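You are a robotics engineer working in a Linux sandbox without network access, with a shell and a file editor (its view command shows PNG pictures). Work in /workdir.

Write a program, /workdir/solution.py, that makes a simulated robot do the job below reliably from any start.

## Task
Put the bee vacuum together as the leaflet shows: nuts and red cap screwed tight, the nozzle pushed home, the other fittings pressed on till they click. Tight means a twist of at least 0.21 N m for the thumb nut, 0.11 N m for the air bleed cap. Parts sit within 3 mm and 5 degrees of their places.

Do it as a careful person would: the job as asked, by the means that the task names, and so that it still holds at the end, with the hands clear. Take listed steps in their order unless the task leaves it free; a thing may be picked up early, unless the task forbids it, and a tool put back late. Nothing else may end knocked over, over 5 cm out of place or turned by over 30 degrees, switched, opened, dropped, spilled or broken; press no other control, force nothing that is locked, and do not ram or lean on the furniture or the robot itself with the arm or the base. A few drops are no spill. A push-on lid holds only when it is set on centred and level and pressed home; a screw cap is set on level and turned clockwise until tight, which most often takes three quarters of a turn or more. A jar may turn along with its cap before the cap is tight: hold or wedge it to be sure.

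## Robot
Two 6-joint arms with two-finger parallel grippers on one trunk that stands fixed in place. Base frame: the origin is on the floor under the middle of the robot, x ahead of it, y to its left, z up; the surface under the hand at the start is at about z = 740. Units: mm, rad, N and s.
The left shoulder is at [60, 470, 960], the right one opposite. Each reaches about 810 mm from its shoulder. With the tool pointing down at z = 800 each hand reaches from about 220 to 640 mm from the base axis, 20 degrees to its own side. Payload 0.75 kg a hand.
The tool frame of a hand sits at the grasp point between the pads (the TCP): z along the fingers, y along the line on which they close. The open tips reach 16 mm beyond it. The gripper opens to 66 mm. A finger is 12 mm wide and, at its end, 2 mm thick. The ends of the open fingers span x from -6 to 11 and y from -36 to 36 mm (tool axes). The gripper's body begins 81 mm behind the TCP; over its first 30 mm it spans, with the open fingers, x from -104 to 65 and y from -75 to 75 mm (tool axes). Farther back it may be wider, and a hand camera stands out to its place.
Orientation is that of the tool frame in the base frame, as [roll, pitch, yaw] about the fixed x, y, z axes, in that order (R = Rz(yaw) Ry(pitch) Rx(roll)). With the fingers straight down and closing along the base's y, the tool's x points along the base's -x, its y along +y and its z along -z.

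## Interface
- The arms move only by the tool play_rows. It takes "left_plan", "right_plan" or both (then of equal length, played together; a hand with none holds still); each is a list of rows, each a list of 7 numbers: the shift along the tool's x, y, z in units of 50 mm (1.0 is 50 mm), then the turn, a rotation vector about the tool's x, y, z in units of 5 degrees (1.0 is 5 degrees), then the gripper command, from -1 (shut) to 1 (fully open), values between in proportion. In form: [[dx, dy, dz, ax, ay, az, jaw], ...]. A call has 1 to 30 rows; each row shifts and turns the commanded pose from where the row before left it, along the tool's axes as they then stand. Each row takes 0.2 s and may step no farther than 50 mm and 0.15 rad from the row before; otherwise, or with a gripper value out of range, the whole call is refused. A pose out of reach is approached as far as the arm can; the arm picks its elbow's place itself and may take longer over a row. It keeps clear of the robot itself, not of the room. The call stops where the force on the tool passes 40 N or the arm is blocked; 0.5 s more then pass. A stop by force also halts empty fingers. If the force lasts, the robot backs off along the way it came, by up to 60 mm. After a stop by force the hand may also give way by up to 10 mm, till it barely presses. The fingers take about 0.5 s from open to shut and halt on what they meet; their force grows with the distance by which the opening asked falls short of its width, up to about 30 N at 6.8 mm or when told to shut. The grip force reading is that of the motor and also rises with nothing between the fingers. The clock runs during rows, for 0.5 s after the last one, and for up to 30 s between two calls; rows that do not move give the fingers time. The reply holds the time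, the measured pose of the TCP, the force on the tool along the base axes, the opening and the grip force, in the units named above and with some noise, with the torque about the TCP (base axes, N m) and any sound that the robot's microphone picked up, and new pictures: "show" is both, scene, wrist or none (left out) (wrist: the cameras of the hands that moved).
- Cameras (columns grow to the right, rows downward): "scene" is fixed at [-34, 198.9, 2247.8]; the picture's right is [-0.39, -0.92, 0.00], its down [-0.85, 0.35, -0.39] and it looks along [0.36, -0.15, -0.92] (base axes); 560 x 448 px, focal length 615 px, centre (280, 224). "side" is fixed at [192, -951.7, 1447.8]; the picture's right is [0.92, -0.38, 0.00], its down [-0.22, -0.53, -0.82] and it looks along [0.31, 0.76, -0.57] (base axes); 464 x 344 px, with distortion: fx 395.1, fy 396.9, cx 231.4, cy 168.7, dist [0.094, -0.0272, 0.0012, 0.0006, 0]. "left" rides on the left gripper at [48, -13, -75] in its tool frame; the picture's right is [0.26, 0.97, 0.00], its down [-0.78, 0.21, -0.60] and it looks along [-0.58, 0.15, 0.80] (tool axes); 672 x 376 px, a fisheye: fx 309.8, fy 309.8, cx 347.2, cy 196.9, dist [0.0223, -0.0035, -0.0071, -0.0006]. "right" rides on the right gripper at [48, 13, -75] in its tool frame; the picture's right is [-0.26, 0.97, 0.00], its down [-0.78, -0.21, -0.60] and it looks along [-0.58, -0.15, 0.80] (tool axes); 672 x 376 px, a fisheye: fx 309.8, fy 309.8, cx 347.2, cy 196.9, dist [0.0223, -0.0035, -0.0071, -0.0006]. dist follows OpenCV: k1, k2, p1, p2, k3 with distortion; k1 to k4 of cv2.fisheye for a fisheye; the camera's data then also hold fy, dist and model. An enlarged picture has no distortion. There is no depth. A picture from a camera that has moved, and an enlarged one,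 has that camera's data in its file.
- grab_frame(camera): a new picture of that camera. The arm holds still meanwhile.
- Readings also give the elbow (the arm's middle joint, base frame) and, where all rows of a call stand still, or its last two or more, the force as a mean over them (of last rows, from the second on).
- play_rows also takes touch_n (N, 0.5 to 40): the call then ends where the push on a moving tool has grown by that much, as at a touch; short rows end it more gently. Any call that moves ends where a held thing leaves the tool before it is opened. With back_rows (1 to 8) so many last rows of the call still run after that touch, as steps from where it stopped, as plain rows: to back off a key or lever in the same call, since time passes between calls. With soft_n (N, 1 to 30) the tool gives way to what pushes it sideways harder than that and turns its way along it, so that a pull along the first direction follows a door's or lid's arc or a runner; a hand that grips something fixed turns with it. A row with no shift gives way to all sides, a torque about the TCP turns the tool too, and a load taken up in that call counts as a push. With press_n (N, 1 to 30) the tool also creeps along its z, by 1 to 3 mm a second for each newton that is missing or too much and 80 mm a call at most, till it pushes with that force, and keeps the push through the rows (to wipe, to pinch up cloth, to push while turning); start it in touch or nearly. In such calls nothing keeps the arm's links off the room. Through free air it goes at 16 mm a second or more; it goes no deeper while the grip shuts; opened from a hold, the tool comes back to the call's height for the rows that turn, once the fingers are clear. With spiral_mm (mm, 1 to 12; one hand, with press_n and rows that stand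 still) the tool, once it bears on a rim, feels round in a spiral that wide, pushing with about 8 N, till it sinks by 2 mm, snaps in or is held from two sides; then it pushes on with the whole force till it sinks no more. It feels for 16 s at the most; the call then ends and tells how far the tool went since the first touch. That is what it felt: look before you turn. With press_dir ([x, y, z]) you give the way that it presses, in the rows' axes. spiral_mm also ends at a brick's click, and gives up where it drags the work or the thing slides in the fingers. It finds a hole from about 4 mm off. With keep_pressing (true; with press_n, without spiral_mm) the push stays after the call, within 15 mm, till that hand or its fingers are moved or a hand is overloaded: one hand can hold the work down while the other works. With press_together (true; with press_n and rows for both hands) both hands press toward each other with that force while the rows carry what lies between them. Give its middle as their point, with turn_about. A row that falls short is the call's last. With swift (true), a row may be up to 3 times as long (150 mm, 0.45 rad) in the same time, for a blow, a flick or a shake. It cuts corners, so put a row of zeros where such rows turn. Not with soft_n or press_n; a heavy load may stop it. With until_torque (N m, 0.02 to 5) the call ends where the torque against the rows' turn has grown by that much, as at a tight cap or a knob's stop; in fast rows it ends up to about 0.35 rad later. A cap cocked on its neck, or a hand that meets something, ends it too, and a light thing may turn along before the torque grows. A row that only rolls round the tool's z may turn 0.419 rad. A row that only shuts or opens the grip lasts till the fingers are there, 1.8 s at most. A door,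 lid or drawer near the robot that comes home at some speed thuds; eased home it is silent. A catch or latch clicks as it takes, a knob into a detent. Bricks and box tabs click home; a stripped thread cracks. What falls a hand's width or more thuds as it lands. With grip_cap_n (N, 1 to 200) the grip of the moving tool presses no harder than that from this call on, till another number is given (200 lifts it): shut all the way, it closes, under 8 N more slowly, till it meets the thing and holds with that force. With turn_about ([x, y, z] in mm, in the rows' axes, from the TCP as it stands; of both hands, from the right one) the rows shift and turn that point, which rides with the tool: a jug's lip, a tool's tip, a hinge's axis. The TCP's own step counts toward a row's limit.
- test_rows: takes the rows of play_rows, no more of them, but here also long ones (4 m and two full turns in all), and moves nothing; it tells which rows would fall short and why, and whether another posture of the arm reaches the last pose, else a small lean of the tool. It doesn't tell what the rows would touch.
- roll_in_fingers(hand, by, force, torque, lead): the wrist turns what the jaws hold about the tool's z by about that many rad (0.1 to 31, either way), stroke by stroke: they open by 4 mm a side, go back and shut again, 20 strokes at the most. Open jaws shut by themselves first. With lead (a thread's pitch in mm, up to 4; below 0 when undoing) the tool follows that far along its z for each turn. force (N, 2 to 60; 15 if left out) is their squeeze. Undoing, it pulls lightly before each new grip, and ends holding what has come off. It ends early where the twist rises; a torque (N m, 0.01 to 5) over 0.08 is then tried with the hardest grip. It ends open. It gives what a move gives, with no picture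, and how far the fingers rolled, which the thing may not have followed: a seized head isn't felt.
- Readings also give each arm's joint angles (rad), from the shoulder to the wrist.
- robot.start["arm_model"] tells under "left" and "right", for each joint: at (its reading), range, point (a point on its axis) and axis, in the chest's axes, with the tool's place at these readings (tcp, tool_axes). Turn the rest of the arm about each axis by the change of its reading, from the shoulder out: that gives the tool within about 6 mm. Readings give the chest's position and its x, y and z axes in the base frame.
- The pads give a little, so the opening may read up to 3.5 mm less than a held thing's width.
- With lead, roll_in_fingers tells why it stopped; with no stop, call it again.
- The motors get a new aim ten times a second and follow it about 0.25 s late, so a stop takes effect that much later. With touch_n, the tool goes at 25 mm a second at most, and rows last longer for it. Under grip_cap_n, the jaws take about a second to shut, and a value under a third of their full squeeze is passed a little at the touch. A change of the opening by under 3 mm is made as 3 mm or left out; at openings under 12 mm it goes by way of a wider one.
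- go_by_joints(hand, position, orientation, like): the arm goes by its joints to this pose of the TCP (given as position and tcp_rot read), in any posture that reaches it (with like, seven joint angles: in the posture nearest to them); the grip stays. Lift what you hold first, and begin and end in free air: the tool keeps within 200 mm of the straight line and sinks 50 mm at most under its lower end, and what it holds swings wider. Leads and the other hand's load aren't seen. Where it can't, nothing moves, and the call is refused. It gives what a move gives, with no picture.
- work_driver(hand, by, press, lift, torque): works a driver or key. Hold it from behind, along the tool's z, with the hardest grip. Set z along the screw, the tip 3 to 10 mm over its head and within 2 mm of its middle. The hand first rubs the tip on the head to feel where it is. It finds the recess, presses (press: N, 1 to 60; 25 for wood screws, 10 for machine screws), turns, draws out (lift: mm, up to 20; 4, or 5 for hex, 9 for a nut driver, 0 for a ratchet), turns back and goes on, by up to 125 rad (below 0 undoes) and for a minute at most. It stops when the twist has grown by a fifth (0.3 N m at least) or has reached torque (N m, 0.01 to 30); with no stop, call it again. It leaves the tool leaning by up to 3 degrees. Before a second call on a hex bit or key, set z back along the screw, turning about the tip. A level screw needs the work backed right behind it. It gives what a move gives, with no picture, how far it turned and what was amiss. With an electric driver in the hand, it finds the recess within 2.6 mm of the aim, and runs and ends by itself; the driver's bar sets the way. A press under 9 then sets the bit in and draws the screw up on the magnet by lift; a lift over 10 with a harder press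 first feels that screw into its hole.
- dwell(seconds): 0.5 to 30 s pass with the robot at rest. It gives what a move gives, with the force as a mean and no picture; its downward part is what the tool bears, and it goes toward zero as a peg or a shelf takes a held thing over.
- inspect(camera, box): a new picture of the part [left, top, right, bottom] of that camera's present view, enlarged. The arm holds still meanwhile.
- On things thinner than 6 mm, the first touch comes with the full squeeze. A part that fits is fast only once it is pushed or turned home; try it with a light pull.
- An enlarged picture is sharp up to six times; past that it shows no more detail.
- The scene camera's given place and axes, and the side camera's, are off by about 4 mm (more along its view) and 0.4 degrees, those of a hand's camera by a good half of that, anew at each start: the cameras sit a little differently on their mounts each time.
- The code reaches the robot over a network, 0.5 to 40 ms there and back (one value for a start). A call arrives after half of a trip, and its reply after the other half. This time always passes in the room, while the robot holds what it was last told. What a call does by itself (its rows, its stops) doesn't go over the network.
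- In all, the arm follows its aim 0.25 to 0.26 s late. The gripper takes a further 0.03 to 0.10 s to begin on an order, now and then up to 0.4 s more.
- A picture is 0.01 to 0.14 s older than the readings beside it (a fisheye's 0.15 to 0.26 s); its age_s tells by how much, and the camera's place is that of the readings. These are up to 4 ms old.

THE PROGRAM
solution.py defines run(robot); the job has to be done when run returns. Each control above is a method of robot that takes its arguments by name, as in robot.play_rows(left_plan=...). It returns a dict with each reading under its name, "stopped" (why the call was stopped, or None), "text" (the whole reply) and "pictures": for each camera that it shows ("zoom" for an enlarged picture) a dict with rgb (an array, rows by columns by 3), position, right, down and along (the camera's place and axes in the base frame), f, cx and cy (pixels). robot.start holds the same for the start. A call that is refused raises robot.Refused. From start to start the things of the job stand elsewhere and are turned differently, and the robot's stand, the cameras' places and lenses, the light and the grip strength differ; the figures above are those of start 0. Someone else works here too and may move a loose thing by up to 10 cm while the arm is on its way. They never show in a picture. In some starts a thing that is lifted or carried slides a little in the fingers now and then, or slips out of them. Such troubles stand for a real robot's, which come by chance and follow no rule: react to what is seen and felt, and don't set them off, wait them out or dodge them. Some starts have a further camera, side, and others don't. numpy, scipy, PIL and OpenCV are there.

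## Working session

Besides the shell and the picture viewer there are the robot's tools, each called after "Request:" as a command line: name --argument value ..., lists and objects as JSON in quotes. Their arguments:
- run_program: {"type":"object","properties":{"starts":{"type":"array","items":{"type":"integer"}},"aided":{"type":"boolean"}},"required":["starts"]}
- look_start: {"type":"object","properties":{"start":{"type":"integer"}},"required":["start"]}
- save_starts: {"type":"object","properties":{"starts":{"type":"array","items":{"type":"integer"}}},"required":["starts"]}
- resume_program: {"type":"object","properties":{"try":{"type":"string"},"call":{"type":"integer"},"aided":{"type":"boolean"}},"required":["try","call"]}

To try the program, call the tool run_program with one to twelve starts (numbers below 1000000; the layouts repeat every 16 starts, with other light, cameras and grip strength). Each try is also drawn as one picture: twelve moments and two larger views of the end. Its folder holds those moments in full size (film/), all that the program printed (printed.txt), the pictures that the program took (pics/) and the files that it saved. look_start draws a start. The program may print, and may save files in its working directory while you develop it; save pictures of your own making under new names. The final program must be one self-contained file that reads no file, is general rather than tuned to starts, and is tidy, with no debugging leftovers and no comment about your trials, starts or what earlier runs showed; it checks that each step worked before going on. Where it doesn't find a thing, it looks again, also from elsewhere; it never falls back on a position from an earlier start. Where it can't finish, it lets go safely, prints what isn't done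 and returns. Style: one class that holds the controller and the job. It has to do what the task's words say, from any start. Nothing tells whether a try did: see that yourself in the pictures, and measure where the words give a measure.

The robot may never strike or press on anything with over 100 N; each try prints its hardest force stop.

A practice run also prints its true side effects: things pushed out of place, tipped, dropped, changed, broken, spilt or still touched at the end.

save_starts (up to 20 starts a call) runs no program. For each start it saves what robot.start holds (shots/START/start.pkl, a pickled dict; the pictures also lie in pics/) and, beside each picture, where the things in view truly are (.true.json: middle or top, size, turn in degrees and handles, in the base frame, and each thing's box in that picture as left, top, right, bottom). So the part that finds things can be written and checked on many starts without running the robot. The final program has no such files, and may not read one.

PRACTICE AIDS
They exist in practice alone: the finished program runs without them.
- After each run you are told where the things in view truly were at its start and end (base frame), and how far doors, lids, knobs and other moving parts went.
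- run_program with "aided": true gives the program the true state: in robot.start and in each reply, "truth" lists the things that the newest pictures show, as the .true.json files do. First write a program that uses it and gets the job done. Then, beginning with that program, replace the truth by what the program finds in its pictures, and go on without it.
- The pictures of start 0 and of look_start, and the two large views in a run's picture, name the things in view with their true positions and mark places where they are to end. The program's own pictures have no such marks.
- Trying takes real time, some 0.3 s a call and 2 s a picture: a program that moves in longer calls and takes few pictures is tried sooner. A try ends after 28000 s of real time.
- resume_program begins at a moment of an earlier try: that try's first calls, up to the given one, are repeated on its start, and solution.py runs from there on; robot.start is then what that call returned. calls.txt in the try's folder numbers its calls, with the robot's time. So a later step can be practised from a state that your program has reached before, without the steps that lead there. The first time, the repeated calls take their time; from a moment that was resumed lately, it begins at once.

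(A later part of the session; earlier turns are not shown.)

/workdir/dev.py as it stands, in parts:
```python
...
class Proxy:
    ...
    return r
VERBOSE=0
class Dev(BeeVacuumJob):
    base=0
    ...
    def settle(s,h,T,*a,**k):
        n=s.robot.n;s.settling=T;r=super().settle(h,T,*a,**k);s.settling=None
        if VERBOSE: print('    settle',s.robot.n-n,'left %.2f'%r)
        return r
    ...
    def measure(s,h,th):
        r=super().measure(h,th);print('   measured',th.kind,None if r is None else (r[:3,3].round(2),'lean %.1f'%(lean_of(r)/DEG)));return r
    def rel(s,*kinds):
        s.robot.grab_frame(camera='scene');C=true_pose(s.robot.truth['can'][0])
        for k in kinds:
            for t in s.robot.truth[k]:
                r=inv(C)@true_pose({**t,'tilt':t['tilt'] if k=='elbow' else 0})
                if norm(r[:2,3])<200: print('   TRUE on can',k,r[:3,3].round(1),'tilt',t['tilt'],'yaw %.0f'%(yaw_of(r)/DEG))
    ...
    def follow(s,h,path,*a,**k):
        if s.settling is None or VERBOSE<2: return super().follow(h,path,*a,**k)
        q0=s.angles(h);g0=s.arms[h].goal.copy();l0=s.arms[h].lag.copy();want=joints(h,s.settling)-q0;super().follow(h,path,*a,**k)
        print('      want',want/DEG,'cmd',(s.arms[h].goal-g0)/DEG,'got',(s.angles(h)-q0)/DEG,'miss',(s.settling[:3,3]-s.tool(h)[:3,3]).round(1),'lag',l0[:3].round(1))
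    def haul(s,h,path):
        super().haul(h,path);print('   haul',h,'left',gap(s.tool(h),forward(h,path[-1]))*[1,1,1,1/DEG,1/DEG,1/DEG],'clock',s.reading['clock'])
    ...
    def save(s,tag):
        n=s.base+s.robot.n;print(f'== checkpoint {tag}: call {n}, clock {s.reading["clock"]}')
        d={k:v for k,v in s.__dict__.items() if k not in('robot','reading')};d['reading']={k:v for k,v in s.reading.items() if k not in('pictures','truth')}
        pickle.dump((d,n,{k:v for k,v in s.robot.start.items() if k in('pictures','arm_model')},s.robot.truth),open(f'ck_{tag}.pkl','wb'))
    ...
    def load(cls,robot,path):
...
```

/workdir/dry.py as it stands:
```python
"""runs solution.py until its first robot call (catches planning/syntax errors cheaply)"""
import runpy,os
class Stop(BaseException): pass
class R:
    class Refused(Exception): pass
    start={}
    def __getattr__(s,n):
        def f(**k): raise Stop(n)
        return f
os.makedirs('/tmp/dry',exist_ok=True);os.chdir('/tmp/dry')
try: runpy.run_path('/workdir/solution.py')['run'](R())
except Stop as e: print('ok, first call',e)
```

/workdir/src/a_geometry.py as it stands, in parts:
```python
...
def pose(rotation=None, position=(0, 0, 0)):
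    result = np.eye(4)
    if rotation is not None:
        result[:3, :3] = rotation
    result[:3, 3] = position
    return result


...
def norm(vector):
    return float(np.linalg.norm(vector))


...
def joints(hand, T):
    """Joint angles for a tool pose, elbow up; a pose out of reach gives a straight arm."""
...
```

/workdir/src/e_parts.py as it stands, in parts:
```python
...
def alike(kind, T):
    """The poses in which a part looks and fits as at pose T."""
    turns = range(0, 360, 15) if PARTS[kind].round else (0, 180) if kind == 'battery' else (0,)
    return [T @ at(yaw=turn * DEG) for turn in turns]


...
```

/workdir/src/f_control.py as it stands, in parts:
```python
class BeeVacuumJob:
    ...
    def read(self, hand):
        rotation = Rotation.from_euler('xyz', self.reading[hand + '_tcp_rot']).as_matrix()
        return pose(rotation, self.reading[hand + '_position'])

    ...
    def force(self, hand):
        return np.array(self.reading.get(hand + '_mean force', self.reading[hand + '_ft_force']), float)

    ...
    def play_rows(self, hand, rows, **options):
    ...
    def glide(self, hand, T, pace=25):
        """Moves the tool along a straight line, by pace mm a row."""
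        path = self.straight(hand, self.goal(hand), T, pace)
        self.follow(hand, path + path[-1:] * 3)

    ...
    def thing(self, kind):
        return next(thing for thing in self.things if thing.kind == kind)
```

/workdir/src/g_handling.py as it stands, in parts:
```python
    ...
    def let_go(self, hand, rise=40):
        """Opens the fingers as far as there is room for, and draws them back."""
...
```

View /workdir/v/lay.png

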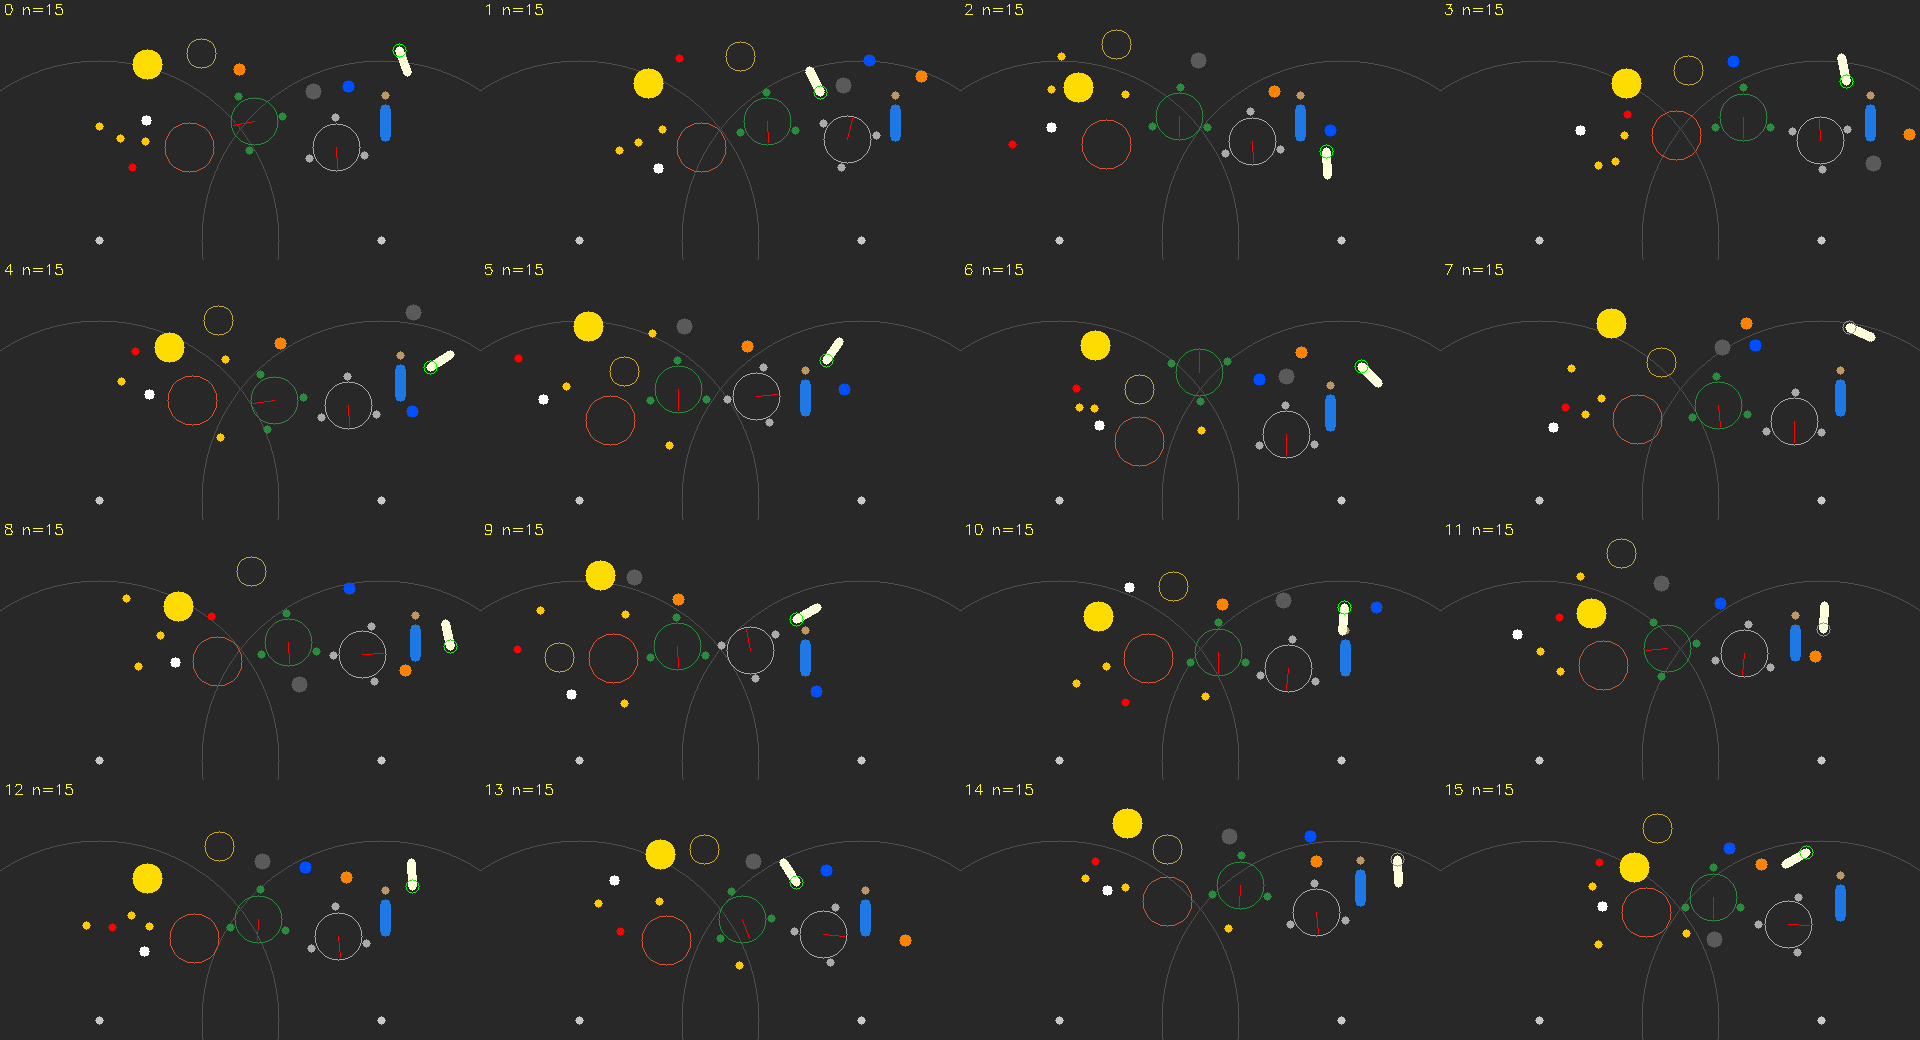

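View /workdir/start0/pics/000_scene.png

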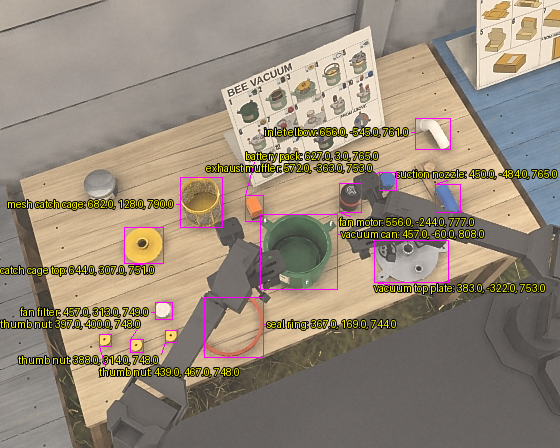

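```bash
cd /workdir; ls runs/048_start4 runs/048_start4/film runs/048_start4/ov; ls shots/0 shots/0/pics; cat shots/0/pics/000_scene.true.json | head -c 2500
```

```text
runs/048_start4:
calls.txt
ck_nozzle.pkl
ck_nozzle_over.pkl
film
film.png
ov
pics
printed.txt
solution.py

runs/048_start4/film:
00_1563s.png
01_1563s.png
02_1563s.png
03_1563s.png
04_1563s.png
05_1602s.png
06_1602s.png
07_1614s.png
08_1614s.png
09_1614s.png
10_1620s.png
11_1620s.png

runs/048_start4/ov:
000.jpg
001.jpg
002.jpg
003.jpg
004.jpg
005.jpg
006.jpg
007.jpg
008.jpg
s_n0_scene.jpg
s_n0_side.jpg
s_n1_scene.jpg
s_n1_side.jpg
shots/0:
pics
start.pkl

shots/0/pics:
000_left.json
000_left.png
000_left.true.json
000_right.json
000_right.png
000_right.true.json
000_scene.json
000_scene.png
000_scene.true.json
000_side.json
000_side.png
000_side.true.json
{"time_s": 0.0, "things": [{"name": "vacuum can", "centre": [457.0, -60.0, 808.0], "size": [212.0, 192.0, 136.0], "yaw": -169.0, "tilt": 0, "foot_top_z": [740.0, 876.0], "box": [260, 214, 337, 289]}, {"name": "mesh catch cage", "centre": [682.0, 128.0, 790.0], "size": [100.0, 100.0, 100.0], "yaw": 149.0, "tilt": 0, "foot_top_z": [740.0, 840.0], "box": [180, 177, 222, 227]}, {"name": "seal ring", "centre": [367.0, 169.0, 744.0], "size": [167.0, 167.0, 8.0], "yaw": -90.0, "tilt": 0, "foot_top_z": [740.0, 748.0], "box": [204, 297, 263, 357]}, {"name": "vacuum top plate", "centre": [383.0, -322.0, 753.0], "size": [207.0, 193.0, 26.0], "yaw": -87.0, "tilt": 0, "foot_top_z": [740.0, 766.0], "box": [374, 240, 448, 282]}, {"name": "fan filter", "centre": [457.0, 313.0, 749.0], "size": [39.0, 39.0, 18.0], "yaw": 53.0, "tilt": 0, "foot_top_z": [740.0, 758.0], "box": [155, 302, 172, 319]}, {"name": "suction nozzle", "centre": [450.0, -484.0, 765.0], "size": [34.0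, 34.0, 90.0], "yaw": -90.0, "tilt": 90, "foot_top_z": [747.0, 783.0], "box": [435, 184, 460, 212]}, {"name": "catch cage top", "centre": [644.0, 307.0, 751.0], "size": [100.0, 100.0, 22.0], "yaw": 71.0, "tilt": 0, "foot_top_z": [740.0, 762.0], "box": [124, 227, 163, 263]}, {"name": "thumb nut", "centre": [388.0, 314.0, 748.0], "size": [28.0, 27.0, 16.0], "yaw": 174.0, "tilt": 0, "foot_top_z": [740.0, 756.0], "box": [165, 330, 177, 342]}, {"name": "thumb nut", "centre": [397.0, 400.0, 748.0], "size": [28.0, 27.0, 16.0], "yaw": 158.0, "tilt": 0, "foot_top_z": [740.0, 756.0], "box": [130, 339, 143, 352]}, {"name": "thumb nut", "centre": [439.0, 467.0, 748.0], "size": [28.0, 27.0, 16.0], "yaw": 8.0, "tilt": 0, "foot_top_z": [740.0, 756.0], "box": [99, 334, 111, 346]}, {"name": "air bleed cap", "centre": [302.0, 358.0, 748.0], "size": [29.0, 29.0, 16.0], "yaw": 124.0, "tilt": 0, "foot_top_z": [740.0, 756.0]}, {"name": "fan motor", "centre": [556.0, -244.0, 777.0], "size": [54.0, 54.0, 75.0], "yaw": -42.0, "tilt": 0, "foot_top_z": [740.0, 815.0], "box": [339, 183, 361, 212]}, {"name": "exhaust muffler", "centre": [572.0, -363.0, 753.0], "size": [45.0, 45.0, 26.0], "yaw": -143.0, "tilt": 0, "foot_top_z": [740.0, 766.0], "box": [379, 172, 396, 190]}, {"name": "battery pack", "centre": [627.0, 3.0, 765.0], "size": [30.0, 46.0, 50.0], "yaw": 91.0, "tilt": 0, "foot_top_z": [740.0, 790.0], "box": [245, 195, 263, 221]}, {"name": "inlet elbow", "centre": [656.0, -545.0, 761.0], "size": [37.0, 94.0, 69.0], "yaw": -68.0, "t
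```

```bash
cd /workdir; ls runs | head -8; ls runs/001*/ runs/001*/pics | head -60; ls runs/002*/pics | head -30; cat mont.py
```

```text
002_start0
003_start0
004_start0
004_start10
004_start13
005_start0
005_start12
005_start20
000_left.json
000_left.png
000_right.json
000_right.png
000_scene.json
000_scene.png
000_side.json
000_side.png
001_zoom.json
001_zoom.png
002_zoom.json
002_zoom.png
003_zoom.json
003_zoom.png
004_zoom.json
004_zoom.png
005_zoom.json
005_zoom.png
006_zoom.json
006_zoom.png
007_zoom.json
007_zoom.png
008_zoom.json
008_zoom.png
009_zoom.json
009_zoom.png
010_zoom.json
010_zoom.png
011_zoom.json
011_zoom.png
import sys, cv2, numpy as np
out=sys.argv[1]; cols=int(sys.argv[2]); sc=float(sys.argv[3]); fs=sys.argv[4:]
ims=[cv2.imread(f) for f in fs]
ims=[cv2.resize(i,None,fx=sc,fy=sc,interpolation=cv2.INTER_CUBIC if sc>1 else cv2.INTER_AREA) for i in ims]
H=max(i.shape[0] for i in ims); W=max(i.shape[1] for i in ims)
rows=(len(ims)+cols-1)//cols
M=np.zeros((rows*H,cols*W,3),np.uint8)
for k,i in enumerate(ims):
    cv2.putText(i,'/'.join(fs[k].split('/')[-3:]).replace('/pics','').replace('.png',''),(3,12),0,0.42,(0,255,255),1)
    M[k//cols*H:k//cols*H+i.shape[0],k%cols*W:k%cols*W+i.shape[1]]=i
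cv2.imwrite(out,M)ls: cannot access 'runs/001*/': No such file or directory
ls: cannot access 'runs/001*/pics': No such file or directory
```

View /workdir/runs/048_start4/film.png

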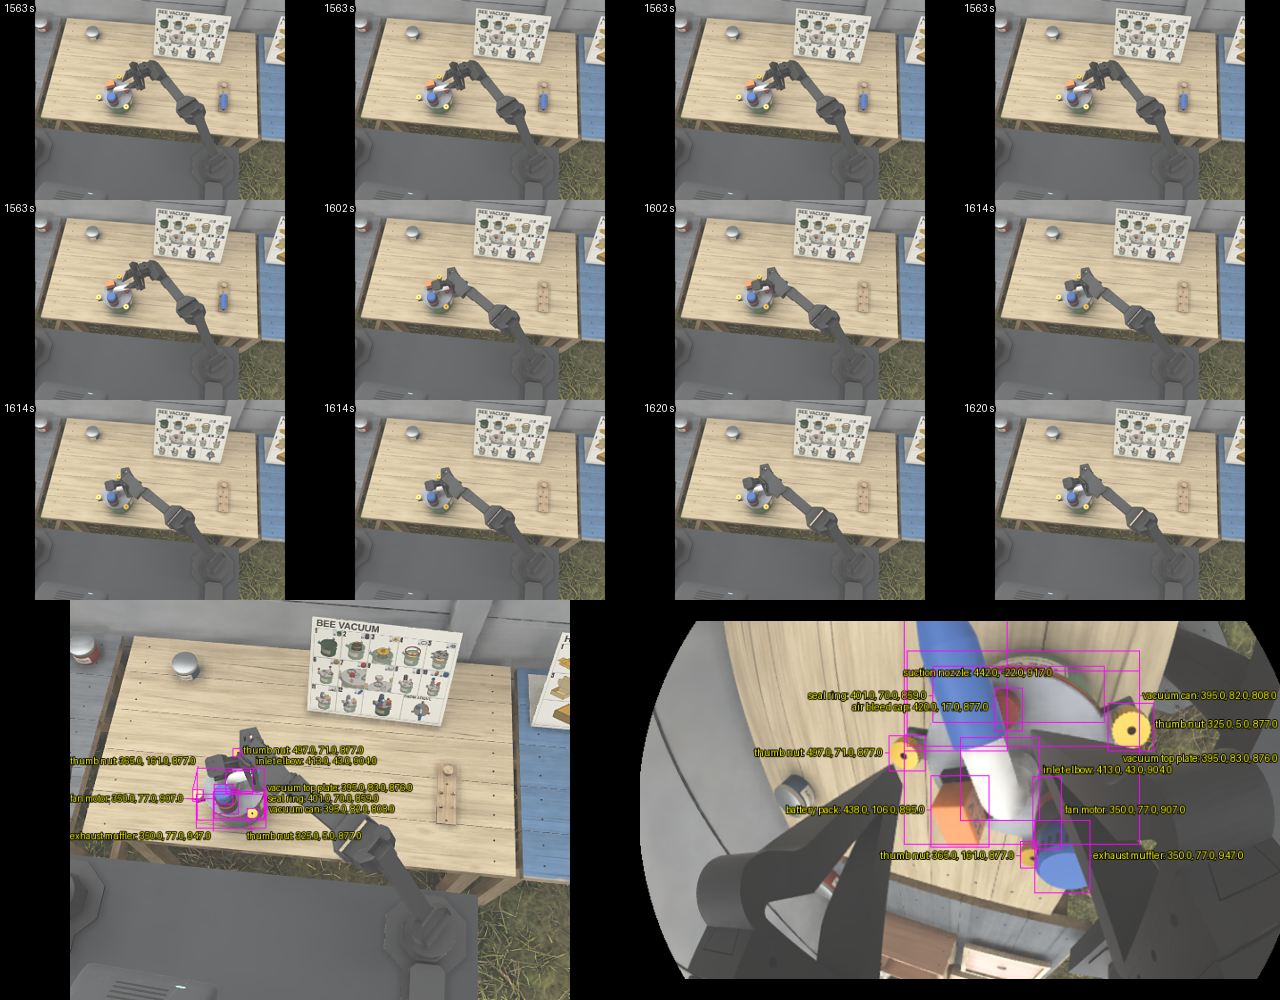

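```bash
cd /workdir; cat > solution.py <<'EOF'
exec(open('/workdir/dev.py').read())
def run(robot):
    global VERBOSE
    s=Dev.load(Proxy(robot),'/workdir/runs/048_start4/ck_nozzle_over.pkl');VERBOSE=1
    can=s.thing('can');el=s.thing('elbow');nz=s.thing('nozzle');h='right';a=s.arms[h]
    seat=min(alike('nozzle',NOZZLE_SEAT),key=lambda T:norm(gap(el.seen@T,nz.T)[3:]))
    place=el.seen@seat;A=el.seen[:3,:3]
    s.glide(h,place@at(z=34)@a.grasp,5);s.settle(h,place@at(z=34)@a.grasp,.5,1.5,inv(a.grasp)[:3,3],place[:3,:3])
    aside=np.zeros(3)
    def truth():
        s.robot.grab_frame(camera=h);T=s.robot.truth;return [(T[k][0]['centre'],T[k][0]['yaw'],T[k][0]['tilt']) for k in('elbow','nozzle','can')]
    print(truth())
    for z in np.arange(33,-16,-1.0):
        s.follow(h,[joints(h,pose(None,A@aside)@place@at(z=z)@a.grasp)]*2)
        p=A.T@(nz.T[:3,3]-place[:3,3]);err=p*(1,0,1);aside-=0.4*err*(abs(err)>0.4)
        print(z,'pos',p,'F',(A.T@s.force(h)).round(1),'aside',aside[::2],'dq',((joints(h,a.aim)-joints(h,s.read(h)))/DEG)[:5],truth() if z%6==0 else '')
        if 'pop' in s.reading['text']: break
    print(truth())
EOF
python dry.py
```

```text
ok, first call play_rows
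```

Request:
resume_program --try "048_start4" --call 1051 --aided true

```text
start 4: the program ran to its end; ended at 1651 s after 62 calls; force stops 0; side effects: bv nozzle is still touched; picture: runs/050_start4/film.png
truly, at the start (base frame, mm): vacuum can middle [392.0, -127.0, 808.0], turned -173.0 degrees; mesh catch cage middle [659.0, 71.0, 790.0], turned -175.0 degrees; seal ring middle [392.0, 157.0, 744.0], turned -83.0 degrees; vacuum top plate middle [388.0, -362.0, 753.0], turned -87.0 degrees; fan filter middle [411.0, 303.0, 749.0], turned 109.0 degrees; suction nozzle middle [450.0, -534.0, 765.0], turned -90.0 degrees; catch cage top middle [570.0, 236.0, 751.0], turned -72.0 degrees; thumb nut middle [527.0, 50.0, 748.0], turned 92.0 degrees; thumb nut middle [456.0, 396.0, 748.0], turned -51.0 degrees; thumb nut middle [268.0, 64.0, 748.0], turned -101.0 degrees; air bleed cap middle [554.0, 350.0, 748.0], turned -16.0 degrees; fan motor middle [684.0, -578.0, 777.0], turned 127.0 degrees; exhaust muffler middle [356.0, -574.0, 753.0], turned -10.0 degrees; battery pack middle [583.0, -134.0, 765.0], turned -6.0 degrees; inlet elbow middle [524.0, -667.0, 761.0], turned 33.0 degrees
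truly, at the end (base frame, mm): vacuum can middle [394.0, 81.0, 808.0], turned 20.0 degrees; seal ring middle [400.0, 69.0, 859.0], turned 96.0 degrees; vacuum top plate middle [395.0, 82.0, 876.0], turned 20.0 degrees; suction nozzle middle [432.0, -26.0, 924.0], turned 18.0 degrees; thumb nut middle [365.0, 161.0, 877.0], turned 171.0 degrees; thumb nut middle [324.0, 6.0, 877.0], turned -80.0 degrees; thumb nut middle [497.0, 70.0, 877.0], turned 155.0 degrees; air bleed cap middle [419.0, 16.0, 877.0], turned 114.0 degrees; fan motor middle [350.0, 77.0, 907.0], turned -161.0 degrees; exhaust muffler middle [350.0, 77.0, 947.0], turned -85.0 degrees; battery pack middle [438.0, 106.0, 895.0], turned -161.0 degrees; inlet elbow middle [409.0, 43.0, 903.0], turned 20.0 degrees
12.2    0.  ] F [-2.6 -4.1 -0.9] aside [-5.79  0.24] dq [ 0.83 -1.12  0.47  0.14 -0.44] 
3.0 pos [  1.05 -11.9   -0.01] F [ 0.7 -2.  -0.4] aside [-6.21  0.24] dq [ 0.88 -1.04  0.3   0.22 -0.28] 
2.0 pos [  0.88 -11.83   0.09] F [-3.  -3.4 -1.2] aside [-6.56  0.24] dq [ 0.97 -0.96  0.17  0.21 -0.23] 
1.0 pos [  0.76 -11.45   0.07] F [-2.1 -3.  -0.8] aside [-6.87  0.24] dq [ 1.03 -0.92  0.11  0.22 -0.22] 
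0.0 pos [  0.98 -10.26   0.06] F [-1.5 -4.3 -0.2] aside [-7.26  0.24] dq [ 1.04 -1.08  0.39  0.21 -0.35] [([410.0, 43.0, 903.0], 20.0, 0), ([437.0, -34.0, 924.0], 19.0, 89), ([395.0, 81.0, 808.0], 21.0, 0)]
-1.0 pos [ 0.99 -9.94  0.05] F [-2.  -3.2 -0.9] aside [-7.66  0.24] dq [ 1.13 -1.07  0.36  0.19 -0.32] 
-2.0 pos [ 0.88 -8.42 -0.1 ] F [-1.1 -3.7 -0.3] aside [-8.01  0.24] dq [ 1.09 -1.24  0.66  0.22 -0.48] 
-3.0 pos [ 0.84 -8.3  -0.05] F [-1.5 -4.4 -1.6] aside [-8.34  0.24] dq [ 1.16 -1.21  0.62  0.26 -0.5 ] 
-4.0 pos [ 0.83 -8.18  0.04] F [-1.5 -4.9 -1.7] aside [-8.67  0.24] dq [ 1.25 -1.16  0.54  0.27 -0.49] 
-5.0 pos [ 0.92 -7.97  0.12] F [-1.9 -4.1 -1.4] aside [-9.04  0.24] dq [ 1.31 -1.15  0.55  0.29 -0.54] 
-6.0 pos [ 0.89 -7.74  0.21] F [-1.3 -3.9 -1.9] aside [-9.4   0.24] dq [ 1.4  -1.1   0.48  0.27 -0.51] [([410.0, 43.0, 903.0], 20.0, 0), ([435.0, -32.0, 925.0], 18.0, 89), ([395.0, 81.0, 808.0], 21.0, 0)]
-7.0 pos [ 0.84 -6.12  0.29] F [-2.  -3.5 -2.1] aside [-9.73  0.24] dq [ 1.37 -1.28  0.81  0.27 -0.68] 
-8.0 pos [ 0.75 -5.86  0.29] F [ 0.5 -3.3 -0.9] aside [-10.03   0.24] dq [ 1.44 -1.22  0.71  0.26 -0.64] 
-9.0 pos [ 0.91 -5.71  0.38] F [-1.7 -4.8 -1.9] aside [-10.4    0.24] dq [ 1.54 -1.19  0.67  0.24 -0.61] 
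-10.0 pos [ 0.77 -4.79  0.06] F [-1.5 -5.  -1.7] aside [-10.71   0.24] dq [ 1.55 -1.25  0.71  0.26 -0.63] 
-11.0 pos [ 0.75 -4.45  0.15] F [ 0.3 -3.3 -2.5] aside [-11.01   0.24] dq [ 1.6  -1.17  0.58  0.3  -0.55] 
-12.0 pos [ 0.63 -4.19  0.15] F [ 0.7 -4.5 -0.8] aside [-11.26   0.24] dq [ 1.68 -1.08  0.43  0.29 -0.47] [([409.0, 43.0, 903.0], 20.0, 0), ([434.0, -29.0, 925.0], 18.0, 89), ([394.0, 81.0, 808.0], 20.0, 0)]
-13.0 pos [ 0.7  -3.39  0.05] F [-1.2 -5.1 -2.2] aside [-11.54   0.24] dq [ 1.69 -1.24  0.72  0.34 -0.72] 
-14.0 pos [ 0.57 -2.27  0.14] F [-1.3 -4.6 -1.7] aside [-11.77   0.24] dq [ 1.69 -1.3   0.84  0.33 -0.78] 
-15.0 pos [ 0.63 -1.02 -0.18] F [-1.1 -4.2 -0.7] aside [-12.02   0.24] dq [ 1.66 -1.32  0.79  0.4  -0.64] 
[([409.0, 43.0, 903.0], 20.0, 0), ([432.0, -26.0, 924.0], 18.0, 89), ([394.0, 81.0, 808.0], 20.0, 0)]
```

```bash
cd /workdir; cut -c1-200 runs/050_start4/printed.txt | head -40
```

```text
    settle 2 left 0.49
[([410.0, 43.0, 903.0], 20.0, 0), ([445.0, -58.0, 925.0], 20.0, 90), ([395.0, 81.0, 808.0], 21.0, 0)]
33.0 pos [  0.28 -34.02   1.79] F [-3.5 -2.5 -1. ] aside [ 0.   -0.71] dq [-0.02 -0.69 -0.24  0.14 -0.08] 
32.0 pos [  0.67 -34.09  -0.87] F [-4. -2. -1.] aside [-0.27 -0.36] dq [ 0.12 -1.    0.35 -0.09 -0.77] 
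31.0 pos [  0.47 -32.43  -0.43] F [-4.5 -3.4 -1.8] aside [-0.46 -0.19] dq [ 0.06 -1.12  0.59 -0.06 -0.87] 
30.0 pos [  0.6  -32.37  -0.33] F [-4.5 -2.8 -0.3] aside [-0.69 -0.19] dq [ 0.17 -1.07  0.48 -0.09 -0.8 ] [([410.0, 43.0, 903.0], 20.0, 0), ([445.0, -55.0, 924.0], 20.0, 90), ([395.0, 81.0, 808.0], 21
29.0 pos [ -0.12 -30.51  -0.95] F [-3.1 -3.5 -1.2] aside [-0.69  0.19] dq [ 0.06 -1.11  0.44 -0.06 -0.75] 
28.0 pos [ -0.03 -30.33  -0.85] F [-2.8 -1.1 -1.2] aside [-0.69  0.53] dq [ 0.12 -0.94  0.06 -0.01 -0.44] 
27.0 pos [ -0.3  -28.18  -0.59] F [-3.7 -2.1 -0.9] aside [-0.69  0.76] dq [ 0.03 -0.95  0.05 -0.06 -0.33] 
26.0 pos [ -0.08 -27.82  -0.35] F [-4.7 -2.4 -0.8] aside [-0.69  0.76] dq [ 0.14 -0.98  0.11 -0.2  -0.42] 
25.0 pos [ -0.75 -25.98  -0.27] F [-4.4 -3.4 -1.5] aside [-0.4   0.76] dq [ 0.04 -0.94  0.06 -0.21 -0.41] 
24.0 pos [  0.19 -25.04  -0.39] F [-4.6 -2.3 -1.2] aside [-0.4   0.76] dq [ 0.07 -1.09  0.31 -0.2  -0.52] [([410.0, 43.0, 903.0], 20.0, 0), ([442.0, -48.0, 924.0], 20.0, 90), ([395.0, 81.0, 808.0], 21
23.0 pos [  0.18 -24.5   -0.5 ] F [-3.7 -2.1 -0.3] aside [-0.4   0.96] dq [ 0.12 -1.03  0.18 -0.21 -0.45] 
22.0 pos [  0.33 -22.73   0.79] F [-3.6 -2.8 -0.6] aside [-0.4   0.65] dq [ 0.07 -1.14  0.58 -0.25 -0.73] 
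21.0 pos [ -0.14 -21.72   0.64] F [-3.1 -2.1  0.2] aside [-0.4   0.39] dq [ 0.01 -0.98  0.31 -0.12 -0.57] 
20.0 pos [ -0.04 -21.12  -0.23] F [-4.1 -3.2 -0.9] aside [-0.4   0.39] dq [ 0.09 -1.03  0.29 -0.25 -0.57] 
19.0 pos [ -0.27 -19.76   0.01] F [-4.1 -1.7  0.1] aside [-0.4   0.39] dq [ 0.   -0.96  0.21 -0.12 -0.5 ] 
18.0 pos [  0.42 -19.05   0.4 ] F [-4.5 -2.8 -2. ] aside [-0.56  0.23] dq [ 0.07 -1.07  0.48 -0.15 -0.65] [([410.0, 43.0, 903.0], 20.0, 0), ([440.0, -42.0, 925.0], 20.0, 90), ([395.0, 81.0, 808.0], 21
17.0 pos [  0.8  -18.58  -0.65] F [-4.7 -2.9 -1.3] aside [-0.88  0.49] dq [ 0.14 -1.21  0.59 -0.15 -0.68] 
16.0 pos [  0.05 -16.55   0.62] F [-4.4 -3.2 -0.7] aside [-0.88  0.24] dq [ 0.05 -1.15  0.65 -0.21 -0.72] 
15.0 pos [  0.56 -16.2   -0.1 ] F [-3.7 -2.5 -0.7] aside [-1.1   0.24] dq [ 0.13 -1.2   0.64 -0.2  -0.68] 
14.0 pos [  0.88 -15.38   0.  ] F [-3.5 -2.8 -1.3] aside [-1.46  0.24] dq [ 0.14 -1.36  0.97 -0.11 -0.91] 
13.0 pos [  0.88 -15.25   0.09] F [-3.8 -3.4 -1.4] aside [-1.81  0.24] dq [ 0.22 -1.32  0.91 -0.1  -0.91] 
12.0 pos [  0.91 -15.15   0.19] F [-3.9 -3.3 -1.4] aside [-2.18  0.24] dq [ 0.33 -1.27  0.85 -0.13 -0.88] [([410.0, 43.0, 903.0], 20.0, 0), ([439.0, -39.0, 924.0], 20.0, 90), ([395.0, 81.0, 808.0], 21
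11.0 pos [  0.96 -15.03   0.27] F [-3.7 -3.1 -1.6] aside [-2.56  0.24] dq [ 0.41 -1.26  0.84 -0.1  -0.92] 
10.0 pos [  0.95 -14.92   0.27] F [-1.3 -0.6 -0.1] aside [-2.94  0.24] dq [ 0.48 -1.12  0.57 -0.04 -0.7 ] 
9.0 pos [  1.18 -14.46   0.26] F [-0.9 -1.3 -0.4] aside [-3.41  0.24] dq [ 0.54 -1.15  0.61  0.   -0.68] 
8.0 pos [  1.29 -14.38   0.25] F [-0.2 -0.8  0.9] aside [-3.93  0.24] dq [ 0.62 -1.06  0.43  0.07 -0.51] 
7.0 pos [  1.29 -14.05   0.13] F [-0.4 -2.4  1.3] aside [-4.45  0.24] dq [ 0.68 -1.06  0.39  0.13 -0.45] 
6.0 pos [  1.18 -13.67   0.12] F [-2.1 -2.7 -1.2] aside [-4.92  0.24] dq [ 0.74 -1.02  0.31  0.17 -0.39] [([410.0, 43.0, 903.0], 20.0, 0), ([438.0, -37.0, 924.0], 19.0, 90), ([395.0, 81.0, 808.0], 21.
5.0 pos [  1.22 -12.82  -0.  ] F [-2.6 -2.3 -0.9] aside [-5.41  0.24] dq [ 0.77 -1.13  0.49  0.18 -0.48] 
4.0 pos [  0.96 -12.2    0.  ] F [-2.6 -4.1 -0.9] aside [-5.79  0.24] dq [ 0.83 -1.12  0.47  0.14 -0.44] 
3.0 pos [  1.05 -11.9   -0.01] F [ 0.7 -2.  -0.4] aside [-6.21  0.24] dq [ 0.88 -1.04  0.3   0.22 -0.28] 
2.0 pos [  0.88 -11.83   0.09] F [-3.  -3.4 -1.2] aside [-6.56  0.24] dq [ 0.97 -0.96  0.17  0.21 -0.23] 
1.0 pos [  0.76 -11.45   0.07] F [-2.1 -3.  -0.8] aside [-6.87  0.24] dq [ 1.03 -0.92  0.11  0.22 -0.22] 
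0.0 pos [  0.98 -10.26   0.06] F [-1.5 -4.3 -0.2] aside [-7.26  0.24] dq [ 1.04 -1.08  0.39  0.21 -0.35] [([410.0, 43.0, 903.0], 20.0, 0), ([437.0, -34.0, 924.0], 19.0, 89), ([395.0, 81.0, 808.0], 21.
-1.0 pos [ 0.99 -9.94  0.05] F [-2.  -3.2 -0.9] aside [-7.66  0.24] dq [ 1.13 -1.07  0.36  0.19 -0.32] 
-2.0 pos [ 0.88 -8.42 -0.1 ] F [-1.1 -3.7 -0.3] aside [-8.01  0.24] dq [ 1.09 -1.24  0.66  0.22 -0.48] 
-3.0 pos [ 0.84 -8.3  -0.05] F [-1.5 -4.4 -1.6] aside [-8.34  0.24] dq [ 1.16 -1.21  0.62  0.26 -0.5 ] 
-4.0 pos [ 0.83 -8.18  0.04] F [-1.5 -4.9 -1.7] aside [-8.67  0.24] dq [ 1.25 -1.16  0.54  0.27 -0.49] 
```

```bash
cd /workdir; tail -3 runs/050_start4/calls.txt | cut -c1-300
python - <<'EOF'
import re
s=open('/workdir/dev.py').read()
s=s.replace("    def haul(s,h,path):","""    def play_rows(s,h,rows,**k):
        super().play_rows(h,rows,**k)
        if LOG is not None: LOG.append((h,joints(h,s.arms[h].aim),joints(h,s.read(h)),s.force(h),np.array(s.reading[h+'_wrist_torque'])))
    def haul(s,h,path):""").replace("VERBOSE=0\n","VERBOSE=0;LOG=None\n")
open('/workdir/dev.py','w').write(s)
EOF
cat > solution.py <<'EOF'
exec(open('/workdir/dev.py').read())
def run(robot):
    global VERBOSE,LOG
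    s=Dev.load(Proxy(robot),'/workdir/runs/048_start4/ck_nozzle_over.pkl');VERBOSE=1;LOG=[]
    GIVE[:]=np.array([0.9,0.16,0.2,0.5,0.8,3])*DEG/1000
    can=s.thing('can');el=s.thing('elbow');nz=s.thing('nozzle');h='right';a=s.arms[h]
    seat=min(alike('nozzle',NOZZLE_SEAT),key=lambda T:norm(gap(el.seen@T,nz.T)[3:]))
    place=el.seen@seat;A=el.seen[:3,:3]
    s.glide(h,place@at(z=34)@a.grasp,5);s.glide(h,place@at(z=26)@a.grasp,3);s.settle(h,place@at(z=26)@a.grasp,.5,1.5,inv(a.grasp)[:3,3],place[:3,:3])
    aside=np.zeros(3)
    def truth():
        s.robot.grab_frame(camera=h);T=s.robot.truth;return [(T[k][0]['centre'],T[k][0]['yaw'],T[k][0]['tilt']) for k in('elbow','nozzle','can')]
    print(truth());g=-26;push=0;last=-26
    for i in range(60):
        s.follow(h,[joints(h,pose(None,A@aside)@place@at(z=-g)@a.grasp)]*2,push*A[:,1])
        p=A.T@(nz.T[:3,3]-place[:3,3]);err=p*(1,0,1);d=p[1]
        if not push: aside-=0.4*err*(abs(err)>0.4)
        if d>-17 and d-last<0.4 and g-d>1.2: push+=0.6
        g=max(g,min(g+1,d+1.5));last=d
        print('g %.1f push %.1f'%(g,push),'pos',p,'F',(A.T@s.force(h)).round(1),'dq',((joints(h,a.aim)-joints(h,s.read(h)))/DEG)[:5],truth() if i%5==0 and push else '')
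        if 'pop' in s.reading['text'] or push>13 or d>4: break
    print(truth())
    pickle.dump(LOG,open('log.pkl','wb'))
    s.follow(h,[joints(h,pose(None,A@aside)@place@at(z=-d)@a.grasp)]*1,push/2*A[:,1]);s.follow(h,[joints(h,pose(None,A@aside)@place@at(z=-d)@a.grasp)]*2)
    s.let_go(h,60);r=s.measure(h,nz);print(truth(),inv(el.seat)@r);s.rel('elbow','nozzle');s.save('nozzle')
EOF
python dry.py
```

```text
1111 1650.3 s play_rows
1112 1651.2 s play_rows
1113 1651.2 s grab_frame
ok, first call play_rows
```

Request:
resume_program --try "048_start4" --call 1051 --aided true

```text
start 4: the program ran to its end; ended at 1649 s after 56 calls; force stops 0; side effects: none; picture: runs/051_start4/film.png
truly, at the start (base frame, mm): vacuum can middle [392.0, -127.0, 808.0], turned -173.0 degrees; mesh catch cage middle [659.0, 71.0, 790.0], turned -175.0 degrees; seal ring middle [392.0, 157.0, 744.0], turned -83.0 degrees; vacuum top plate middle [388.0, -362.0, 753.0], turned -87.0 degrees; fan filter middle [411.0, 303.0, 749.0], turned 109.0 degrees; suction nozzle middle [450.0, -534.0, 765.0], turned -90.0 degrees; catch cage top middle [570.0, 236.0, 751.0], turned -72.0 degrees; thumb nut middle [527.0, 50.0, 748.0], turned 92.0 degrees; thumb nut middle [456.0, 396.0, 748.0], turned -51.0 degrees; thumb nut middle [268.0, 64.0, 748.0], turned -101.0 degrees; air bleed cap middle [554.0, 350.0, 748.0], turned -16.0 degrees; fan motor middle [684.0, -578.0, 777.0], turned 127.0 degrees; exhaust muffler middle [356.0, -574.0, 753.0], turned -10.0 degrees; battery pack middle [583.0, -134.0, 765.0], turned -6.0 degrees; inlet elbow middle [524.0, -667.0, 761.0], turned 33.0 degrees
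truly, at the end (base frame, mm): vacuum can middle [395.0, 81.0, 808.0], turned 21.0 degrees; seal ring middle [401.0, 69.0, 859.0], turned 96.0 degrees; vacuum top plate middle [395.0, 82.0, 876.0], turned 20.0 degrees; suction nozzle middle [432.0, -21.0, 922.0], turned 17.0 degrees; thumb nut middle [365.0, 161.0, 877.0], turned 171.0 degrees; thumb nut middle [325.0, 6.0, 877.0], turned -80.0 degrees; thumb nut middle [497.0, 70.0, 877.0], turned 156.0 degrees; air bleed cap middle [420.0, 16.0, 877.0], turned 114.0 degrees; fan motor middle [350.0, 77.0, 907.0], turned -161.0 degrees; exhaust muffler middle [350.0, 77.0, 947.0], turned -84.0 degrees; battery pack middle [438.0, 106.0, 895.0], turned -161.0 degrees; inlet elbow middle [410.0, 43.0, 903.0], turned 20.0 degrees
 0.27 -0.48] 
g -8.9 push 0.6 pos [  1.21 -10.38   0.13] F [-1.6 -2.4 -1. ] dq [ 0.75 -1.04  0.29  0.21 -0.41] 
g -8.7 push 1.2 pos [  1.15 -10.25   0.13] F [-0.5 -2.8 -0.2] dq [ 0.77 -0.99  0.21  0.21 -0.37] 
g -7.7 push 1.2 pos [ 1.04 -9.06  0.23] F [-2.8 -3.4 -1. ] dq [ 0.97 -1.12  0.43  0.22 -0.64] [([410.0, 43.0, 903.0], 20.0, 0), ([437.0, -33.0, 924.0], 20.0, 90), ([395.0, 81.0, 808.0], 21.0, 0)]
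g -6.7 push 1.2 pos [ 1.12 -7.82  0.22] F [-2.5 -3.7 -2.2] dq [ 0.97 -1.17  0.52  0.19 -0.64] 
g -5.7 push 1.2 pos [ 1.11 -6.93  0.19] F [-2.6 -3.3 -1.8] dq [ 0.97 -1.28  0.73  0.16 -0.89] 
g -4.7 push 1.2 pos [ 1.23 -5.28  0.28] F [-2.8 -4.3 -1.6] dq [ 0.94 -1.41  0.98  0.13 -1.  ] 
g -3.7 push 1.2 pos [ 1.26 -4.33  0.17] F [-3.1 -4.3 -0.4] dq [ 0.95 -1.41  0.98  0.13 -0.99] 
g -2.7 push 1.2 pos [ 1.23 -4.11  0.26] F [-2.1 -3.3 -1.2] dq [ 1.01 -1.29  0.76  0.12 -0.89] [([410.0, 43.0, 903.0], 20.0, 0), ([435.0, -28.0, 924.0], 20.0, 90), ([395.0, 81.0, 808.0], 21.0, 0)]
g -1.7 push 1.2 pos [ 0.9  -2.38  0.44] F [-2.7 -3.8 -2.3] dq [ 0.93 -1.33  0.88  0.12 -0.99] 
g -0.7 push 1.2 pos [ 0.84 -0.56  0.03] F [-2.6 -3.1 -1.2] dq [ 0.9  -1.29  0.69  0.06 -0.65] 
g 0.3 push 1.2 pos [1.02 1.08 0.21] F [-2.6 -3.9 -1.4] dq [ 0.84 -1.61  1.36  0.09 -1.17] 
g 1.3 push 1.2 pos [0.99 1.3  0.21] F [-1.  -2.4 -1.1] dq [ 0.9  -1.48  1.12  0.08 -1.05] 
g 2.3 push 1.2 pos [ 0.95  2.28 -0.01] F [-3.6 -4.7 -0.6] dq [ 0.9  -1.49  1.09  0.09 -1.04] [([410.0, 43.0, 903.0], 20.0, 0), ([433.0, -22.0, 924.0], 19.0, 90), ([395.0, 81.0, 808.0], 21.0, 0)]
g 3.3 push 1.2 pos [0.87 2.42 0.09] F [-3.1 -3.5 -1.6] dq [ 0.99 -1.43  1.02  0.01 -1.11] 
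g 4.3 push 1.2 pos [0.95 3.66 0.08] F [-2.6 -3.6 -1.6] dq [ 0.99 -1.49  1.13 -0.02 -1.14] 
g 5.3 push 1.2 pos [ 1.06  4.14 -0.02] F [-4.7 -3.8 -0.3] dq [ 1.01 -1.57  1.28  0.05 -1.34] 
[([410.0, 43.0, 903.0], 20.0, 0), ([432.0, -20.0, 924.0], 19.0, 90), ([395.0, 81.0, 808.0], 21.0, 0)]
    fit ov000 plate 0.82 n59 [399.9  72.3 863.5] lean 0.1
    fit ov001 nozzle 1.00 n49 [419.1  26.4 922.7] lean 93.6
   measured nozzle (array([  1.65, -49.64, 182.17]), 'lean 93.5')
[([410.0, 43.0, 903.0], 20.0, 0), ([432.0, -21.0, 922.0], 17.0, 94), ([395.0, 81.0, 808.0], 21.0, 0)] [[ -0.27  -0.96  -0.04   1.72]
 [ -0.05   0.05  -1.   -49.64]
 [  0.96  -0.26  -0.06  53.17]
 [  0.     0.     0.     1.  ]]
   TRUE on can elbow [  0.9   1.1 128.5] tilt 0 yaw -1
   TRUE on can nozzle [  40.  -111.1  182. ] tilt 94 yaw -21
== checkpoint nozzle: call 1107, clock 1648.3
```

```bash
cd /workdir; cut -c1-230 runs/051_start4/printed.txt | head -48
```

```text
    settle 6 left 0.62
[([410.0, 43.0, 903.0], 20.0, 0), ([441.0, -47.0, 924.0], 20.0, 90), ([395.0, 81.0, 808.0], 21.0, 0)]
g -25.0 push 0.0 pos [ -0.36 -24.68  -0.86] F [ 0.1 -0.1  0.4] dq [ 0.14 -1.08  1.03 -0.11 -0.74] 
g -24.0 push 0.0 pos [ -1.77 -23.02  -2.47] F [-2.6 -1.  -1.1] dq [ 0.03 -1.19  0.33 -0.14 -0.84] 
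g -23.0 push 0.0 pos [ -0.25 -21.71  -0.2 ] F [-5.  -3.  -0.5] dq [ 0.06 -1.01  0.17 -0.13 -0.44] 
g -22.0 push 0.0 pos [  0.32 -20.85  -0.02] F [-4.3 -2.3 -1.3] dq [ 0.09 -1.08  0.32 -0.14 -0.48] 
g -21.0 push 0.0 pos [  0.67 -19.17   0.27] F [-3.3 -2.5 -0.8] dq [ 0.06 -1.25  0.67 -0.18 -0.66] 
g -20.0 push 0.0 pos [  0.25 -17.95   0.46] F [-3.5 -2.3  0.4] dq [ 0.04 -1.25  0.72 -0.18 -0.71] 
g -19.0 push 0.0 pos [  0.38 -17.89   0.55] F [-3.6 -2.  -1.2] dq [ 0.13 -1.14  0.57 -0.2  -0.66] 
g -18.0 push 0.0 pos [ -0.34 -17.39   0.44] F [-3.7 -1.7  0. ] dq [ 0.12 -0.92  0.19 -0.17 -0.53] 
g -17.0 push 0.0 pos [  0.04 -16.71  -0.36] F [-4.  -2.1 -0.7] dq [ 0.13 -1.04  0.3  -0.06 -0.6 ] 
g -16.0 push 0.0 pos [  0.71 -15.78  -0.07] F [-4.1 -2.6 -1.9] dq [ 0.18 -1.18  0.61 -0.08 -0.76] 
g -15.0 push 0.0 pos [  1.04 -15.03  -0.09] F [-3.  -2.5 -0.8] dq [ 0.23 -1.3   0.83 -0.08 -0.87] 
g -14.0 push 0.0 pos [  0.98 -14.9   -0.09] F [-4.1 -3.4 -1.6] dq [ 0.32 -1.26  0.75 -0.1  -0.82] 
g -13.0 push 0.0 pos [  1.14 -14.53  -0.  ] F [-1.9 -2.8 -1.1] dq [ 0.41 -1.3   0.84 -0.11 -0.87] 
g -12.9 push 0.6 pos [  1.19 -14.4    0.18] F [-2.6 -3.6 -1.6] dq [ 0.49 -1.31  0.89 -0.09 -0.95] 
g -11.9 push 0.6 pos [  1.03 -11.69  -0.1 ] F [4.1 1.7 1.8] dq [ 0.53 -1.82  1.21  0.23 -0.55] 
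g -10.9 push 0.6 pos [  1.23 -11.4   -0.43] F [-0.6 -2.7  0.1] dq [ 0.62 -1.18  0.4   0.24 -0.23] [([410.0, 43.0, 903.0], 20.0, 0), ([438.0, -35.0, 924.0], 20.0, 90), ([395.0, 81.0, 808.0], 21.0, 0)]
g -9.9 push 0.6 pos [  1.09 -11.33  -0.14] F [-3.2 -4.2  0.1] dq [ 0.68 -1.01  0.16  0.25 -0.17] 
g -9.2 push 0.6 pos [  1.18 -10.74   0.06] F [-3.2 -3.1 -0.3] dq [ 0.71 -1.12  0.43  0.27 -0.48] 
g -8.9 push 0.6 pos [  1.21 -10.38   0.13] F [-1.6 -2.4 -1. ] dq [ 0.75 -1.04  0.29  0.21 -0.41] 
g -8.7 push 1.2 pos [  1.15 -10.25   0.13] F [-0.5 -2.8 -0.2] dq [ 0.77 -0.99  0.21  0.21 -0.37] 
g -7.7 push 1.2 pos [ 1.04 -9.06  0.23] F [-2.8 -3.4 -1. ] dq [ 0.97 -1.12  0.43  0.22 -0.64] [([410.0, 43.0, 903.0], 20.0, 0), ([437.0, -33.0, 924.0], 20.0, 90), ([395.0, 81.0, 808.0], 21.0, 0)]
g -6.7 push 1.2 pos [ 1.12 -7.82  0.22] F [-2.5 -3.7 -2.2] dq [ 0.97 -1.17  0.52  0.19 -0.64] 
g -5.7 push 1.2 pos [ 1.11 -6.93  0.19] F [-2.6 -3.3 -1.8] dq [ 0.97 -1.28  0.73  0.16 -0.89] 
g -4.7 push 1.2 pos [ 1.23 -5.28  0.28] F [-2.8 -4.3 -1.6] dq [ 0.94 -1.41  0.98  0.13 -1.  ] 
g -3.7 push 1.2 pos [ 1.26 -4.33  0.17] F [-3.1 -4.3 -0.4] dq [ 0.95 -1.41  0.98  0.13 -0.99] 
g -2.7 push 1.2 pos [ 1.23 -4.11  0.26] F [-2.1 -3.3 -1.2] dq [ 1.01 -1.29  0.76  0.12 -0.89] [([410.0, 43.0, 903.0], 20.0, 0), ([435.0, -28.0, 924.0], 20.0, 90), ([395.0, 81.0, 808.0], 21.0, 0)]
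g -1.7 push 1.2 pos [ 0.9  -2.38  0.44] F [-2.7 -3.8 -2.3] dq [ 0.93 -1.33  0.88  0.12 -0.99] 
g -0.7 push 1.2 pos [ 0.84 -0.56  0.03] F [-2.6 -3.1 -1.2] dq [ 0.9  -1.29  0.69  0.06 -0.65] 
g 0.3 push 1.2 pos [1.02 1.08 0.21] F [-2.6 -3.9 -1.4] dq [ 0.84 -1.61  1.36  0.09 -1.17] 
g 1.3 push 1.2 pos [0.99 1.3  0.21] F [-1.  -2.4 -1.1] dq [ 0.9  -1.48  1.12  0.08 -1.05] 
g 2.3 push 1.2 pos [ 0.95  2.28 -0.01] F [-3.6 -4.7 -0.6] dq [ 0.9  -1.49  1.09  0.09 -1.04] [([410.0, 43.0, 903.0], 20.0, 0), ([433.0, -22.0, 924.0], 19.0, 90), ([395.0, 81.0, 808.0], 21.0, 0)]
g 3.3 push 1.2 pos [0.87 2.42 0.09] F [-3.1 -3.5 -1.6] dq [ 0.99 -1.43  1.02  0.01 -1.11] 
g 4.3 push 1.2 pos [0.95 3.66 0.08] F [-2.6 -3.6 -1.6] dq [ 0.99 -1.49  1.13 -0.02 -1.14] 
g 5.3 push 1.2 pos [ 1.06  4.14 -0.02] F [-4.7 -3.8 -0.3] dq [ 1.01 -1.57  1.28  0.05 -1.34] 
[([410.0, 43.0, 903.0], 20.0, 0), ([432.0, -20.0, 924.0], 19.0, 90), ([395.0, 81.0, 808.0], 21.0, 0)]
    fit ov000 plate 0.82 n59 [399.9  72.3 863.5] lean 0.1
    fit ov001 nozzle 1.00 n49 [419.1  26.4 922.7] lean 93.6
   measured nozzle (array([  1.65, -49.64, 182.17]), 'lean 93.5')
[([410.0, 43.0, 903.0], 20.0, 0), ([432.0, -21.0, 922.0], 17.0, 94), ([395.0, 81.0, 808.0], 21.0, 0)] [[ -0.27  -0.96  -0.04   1.72]
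 [ -0.05   0.05  -1.   -49.64]
 [  0.96  -0.26  -0.06  53.17]
 [  0.     0.     0.     1.  ]]
   TRUE on can elbow [  0.9   1.1 128.5] tilt 0 yaw -1
   TRUE on can nozzle [  40.  -111.1  182. ] tilt 94 yaw -21
== checkpoint nozzle: call 1107, clock 1648.3
```

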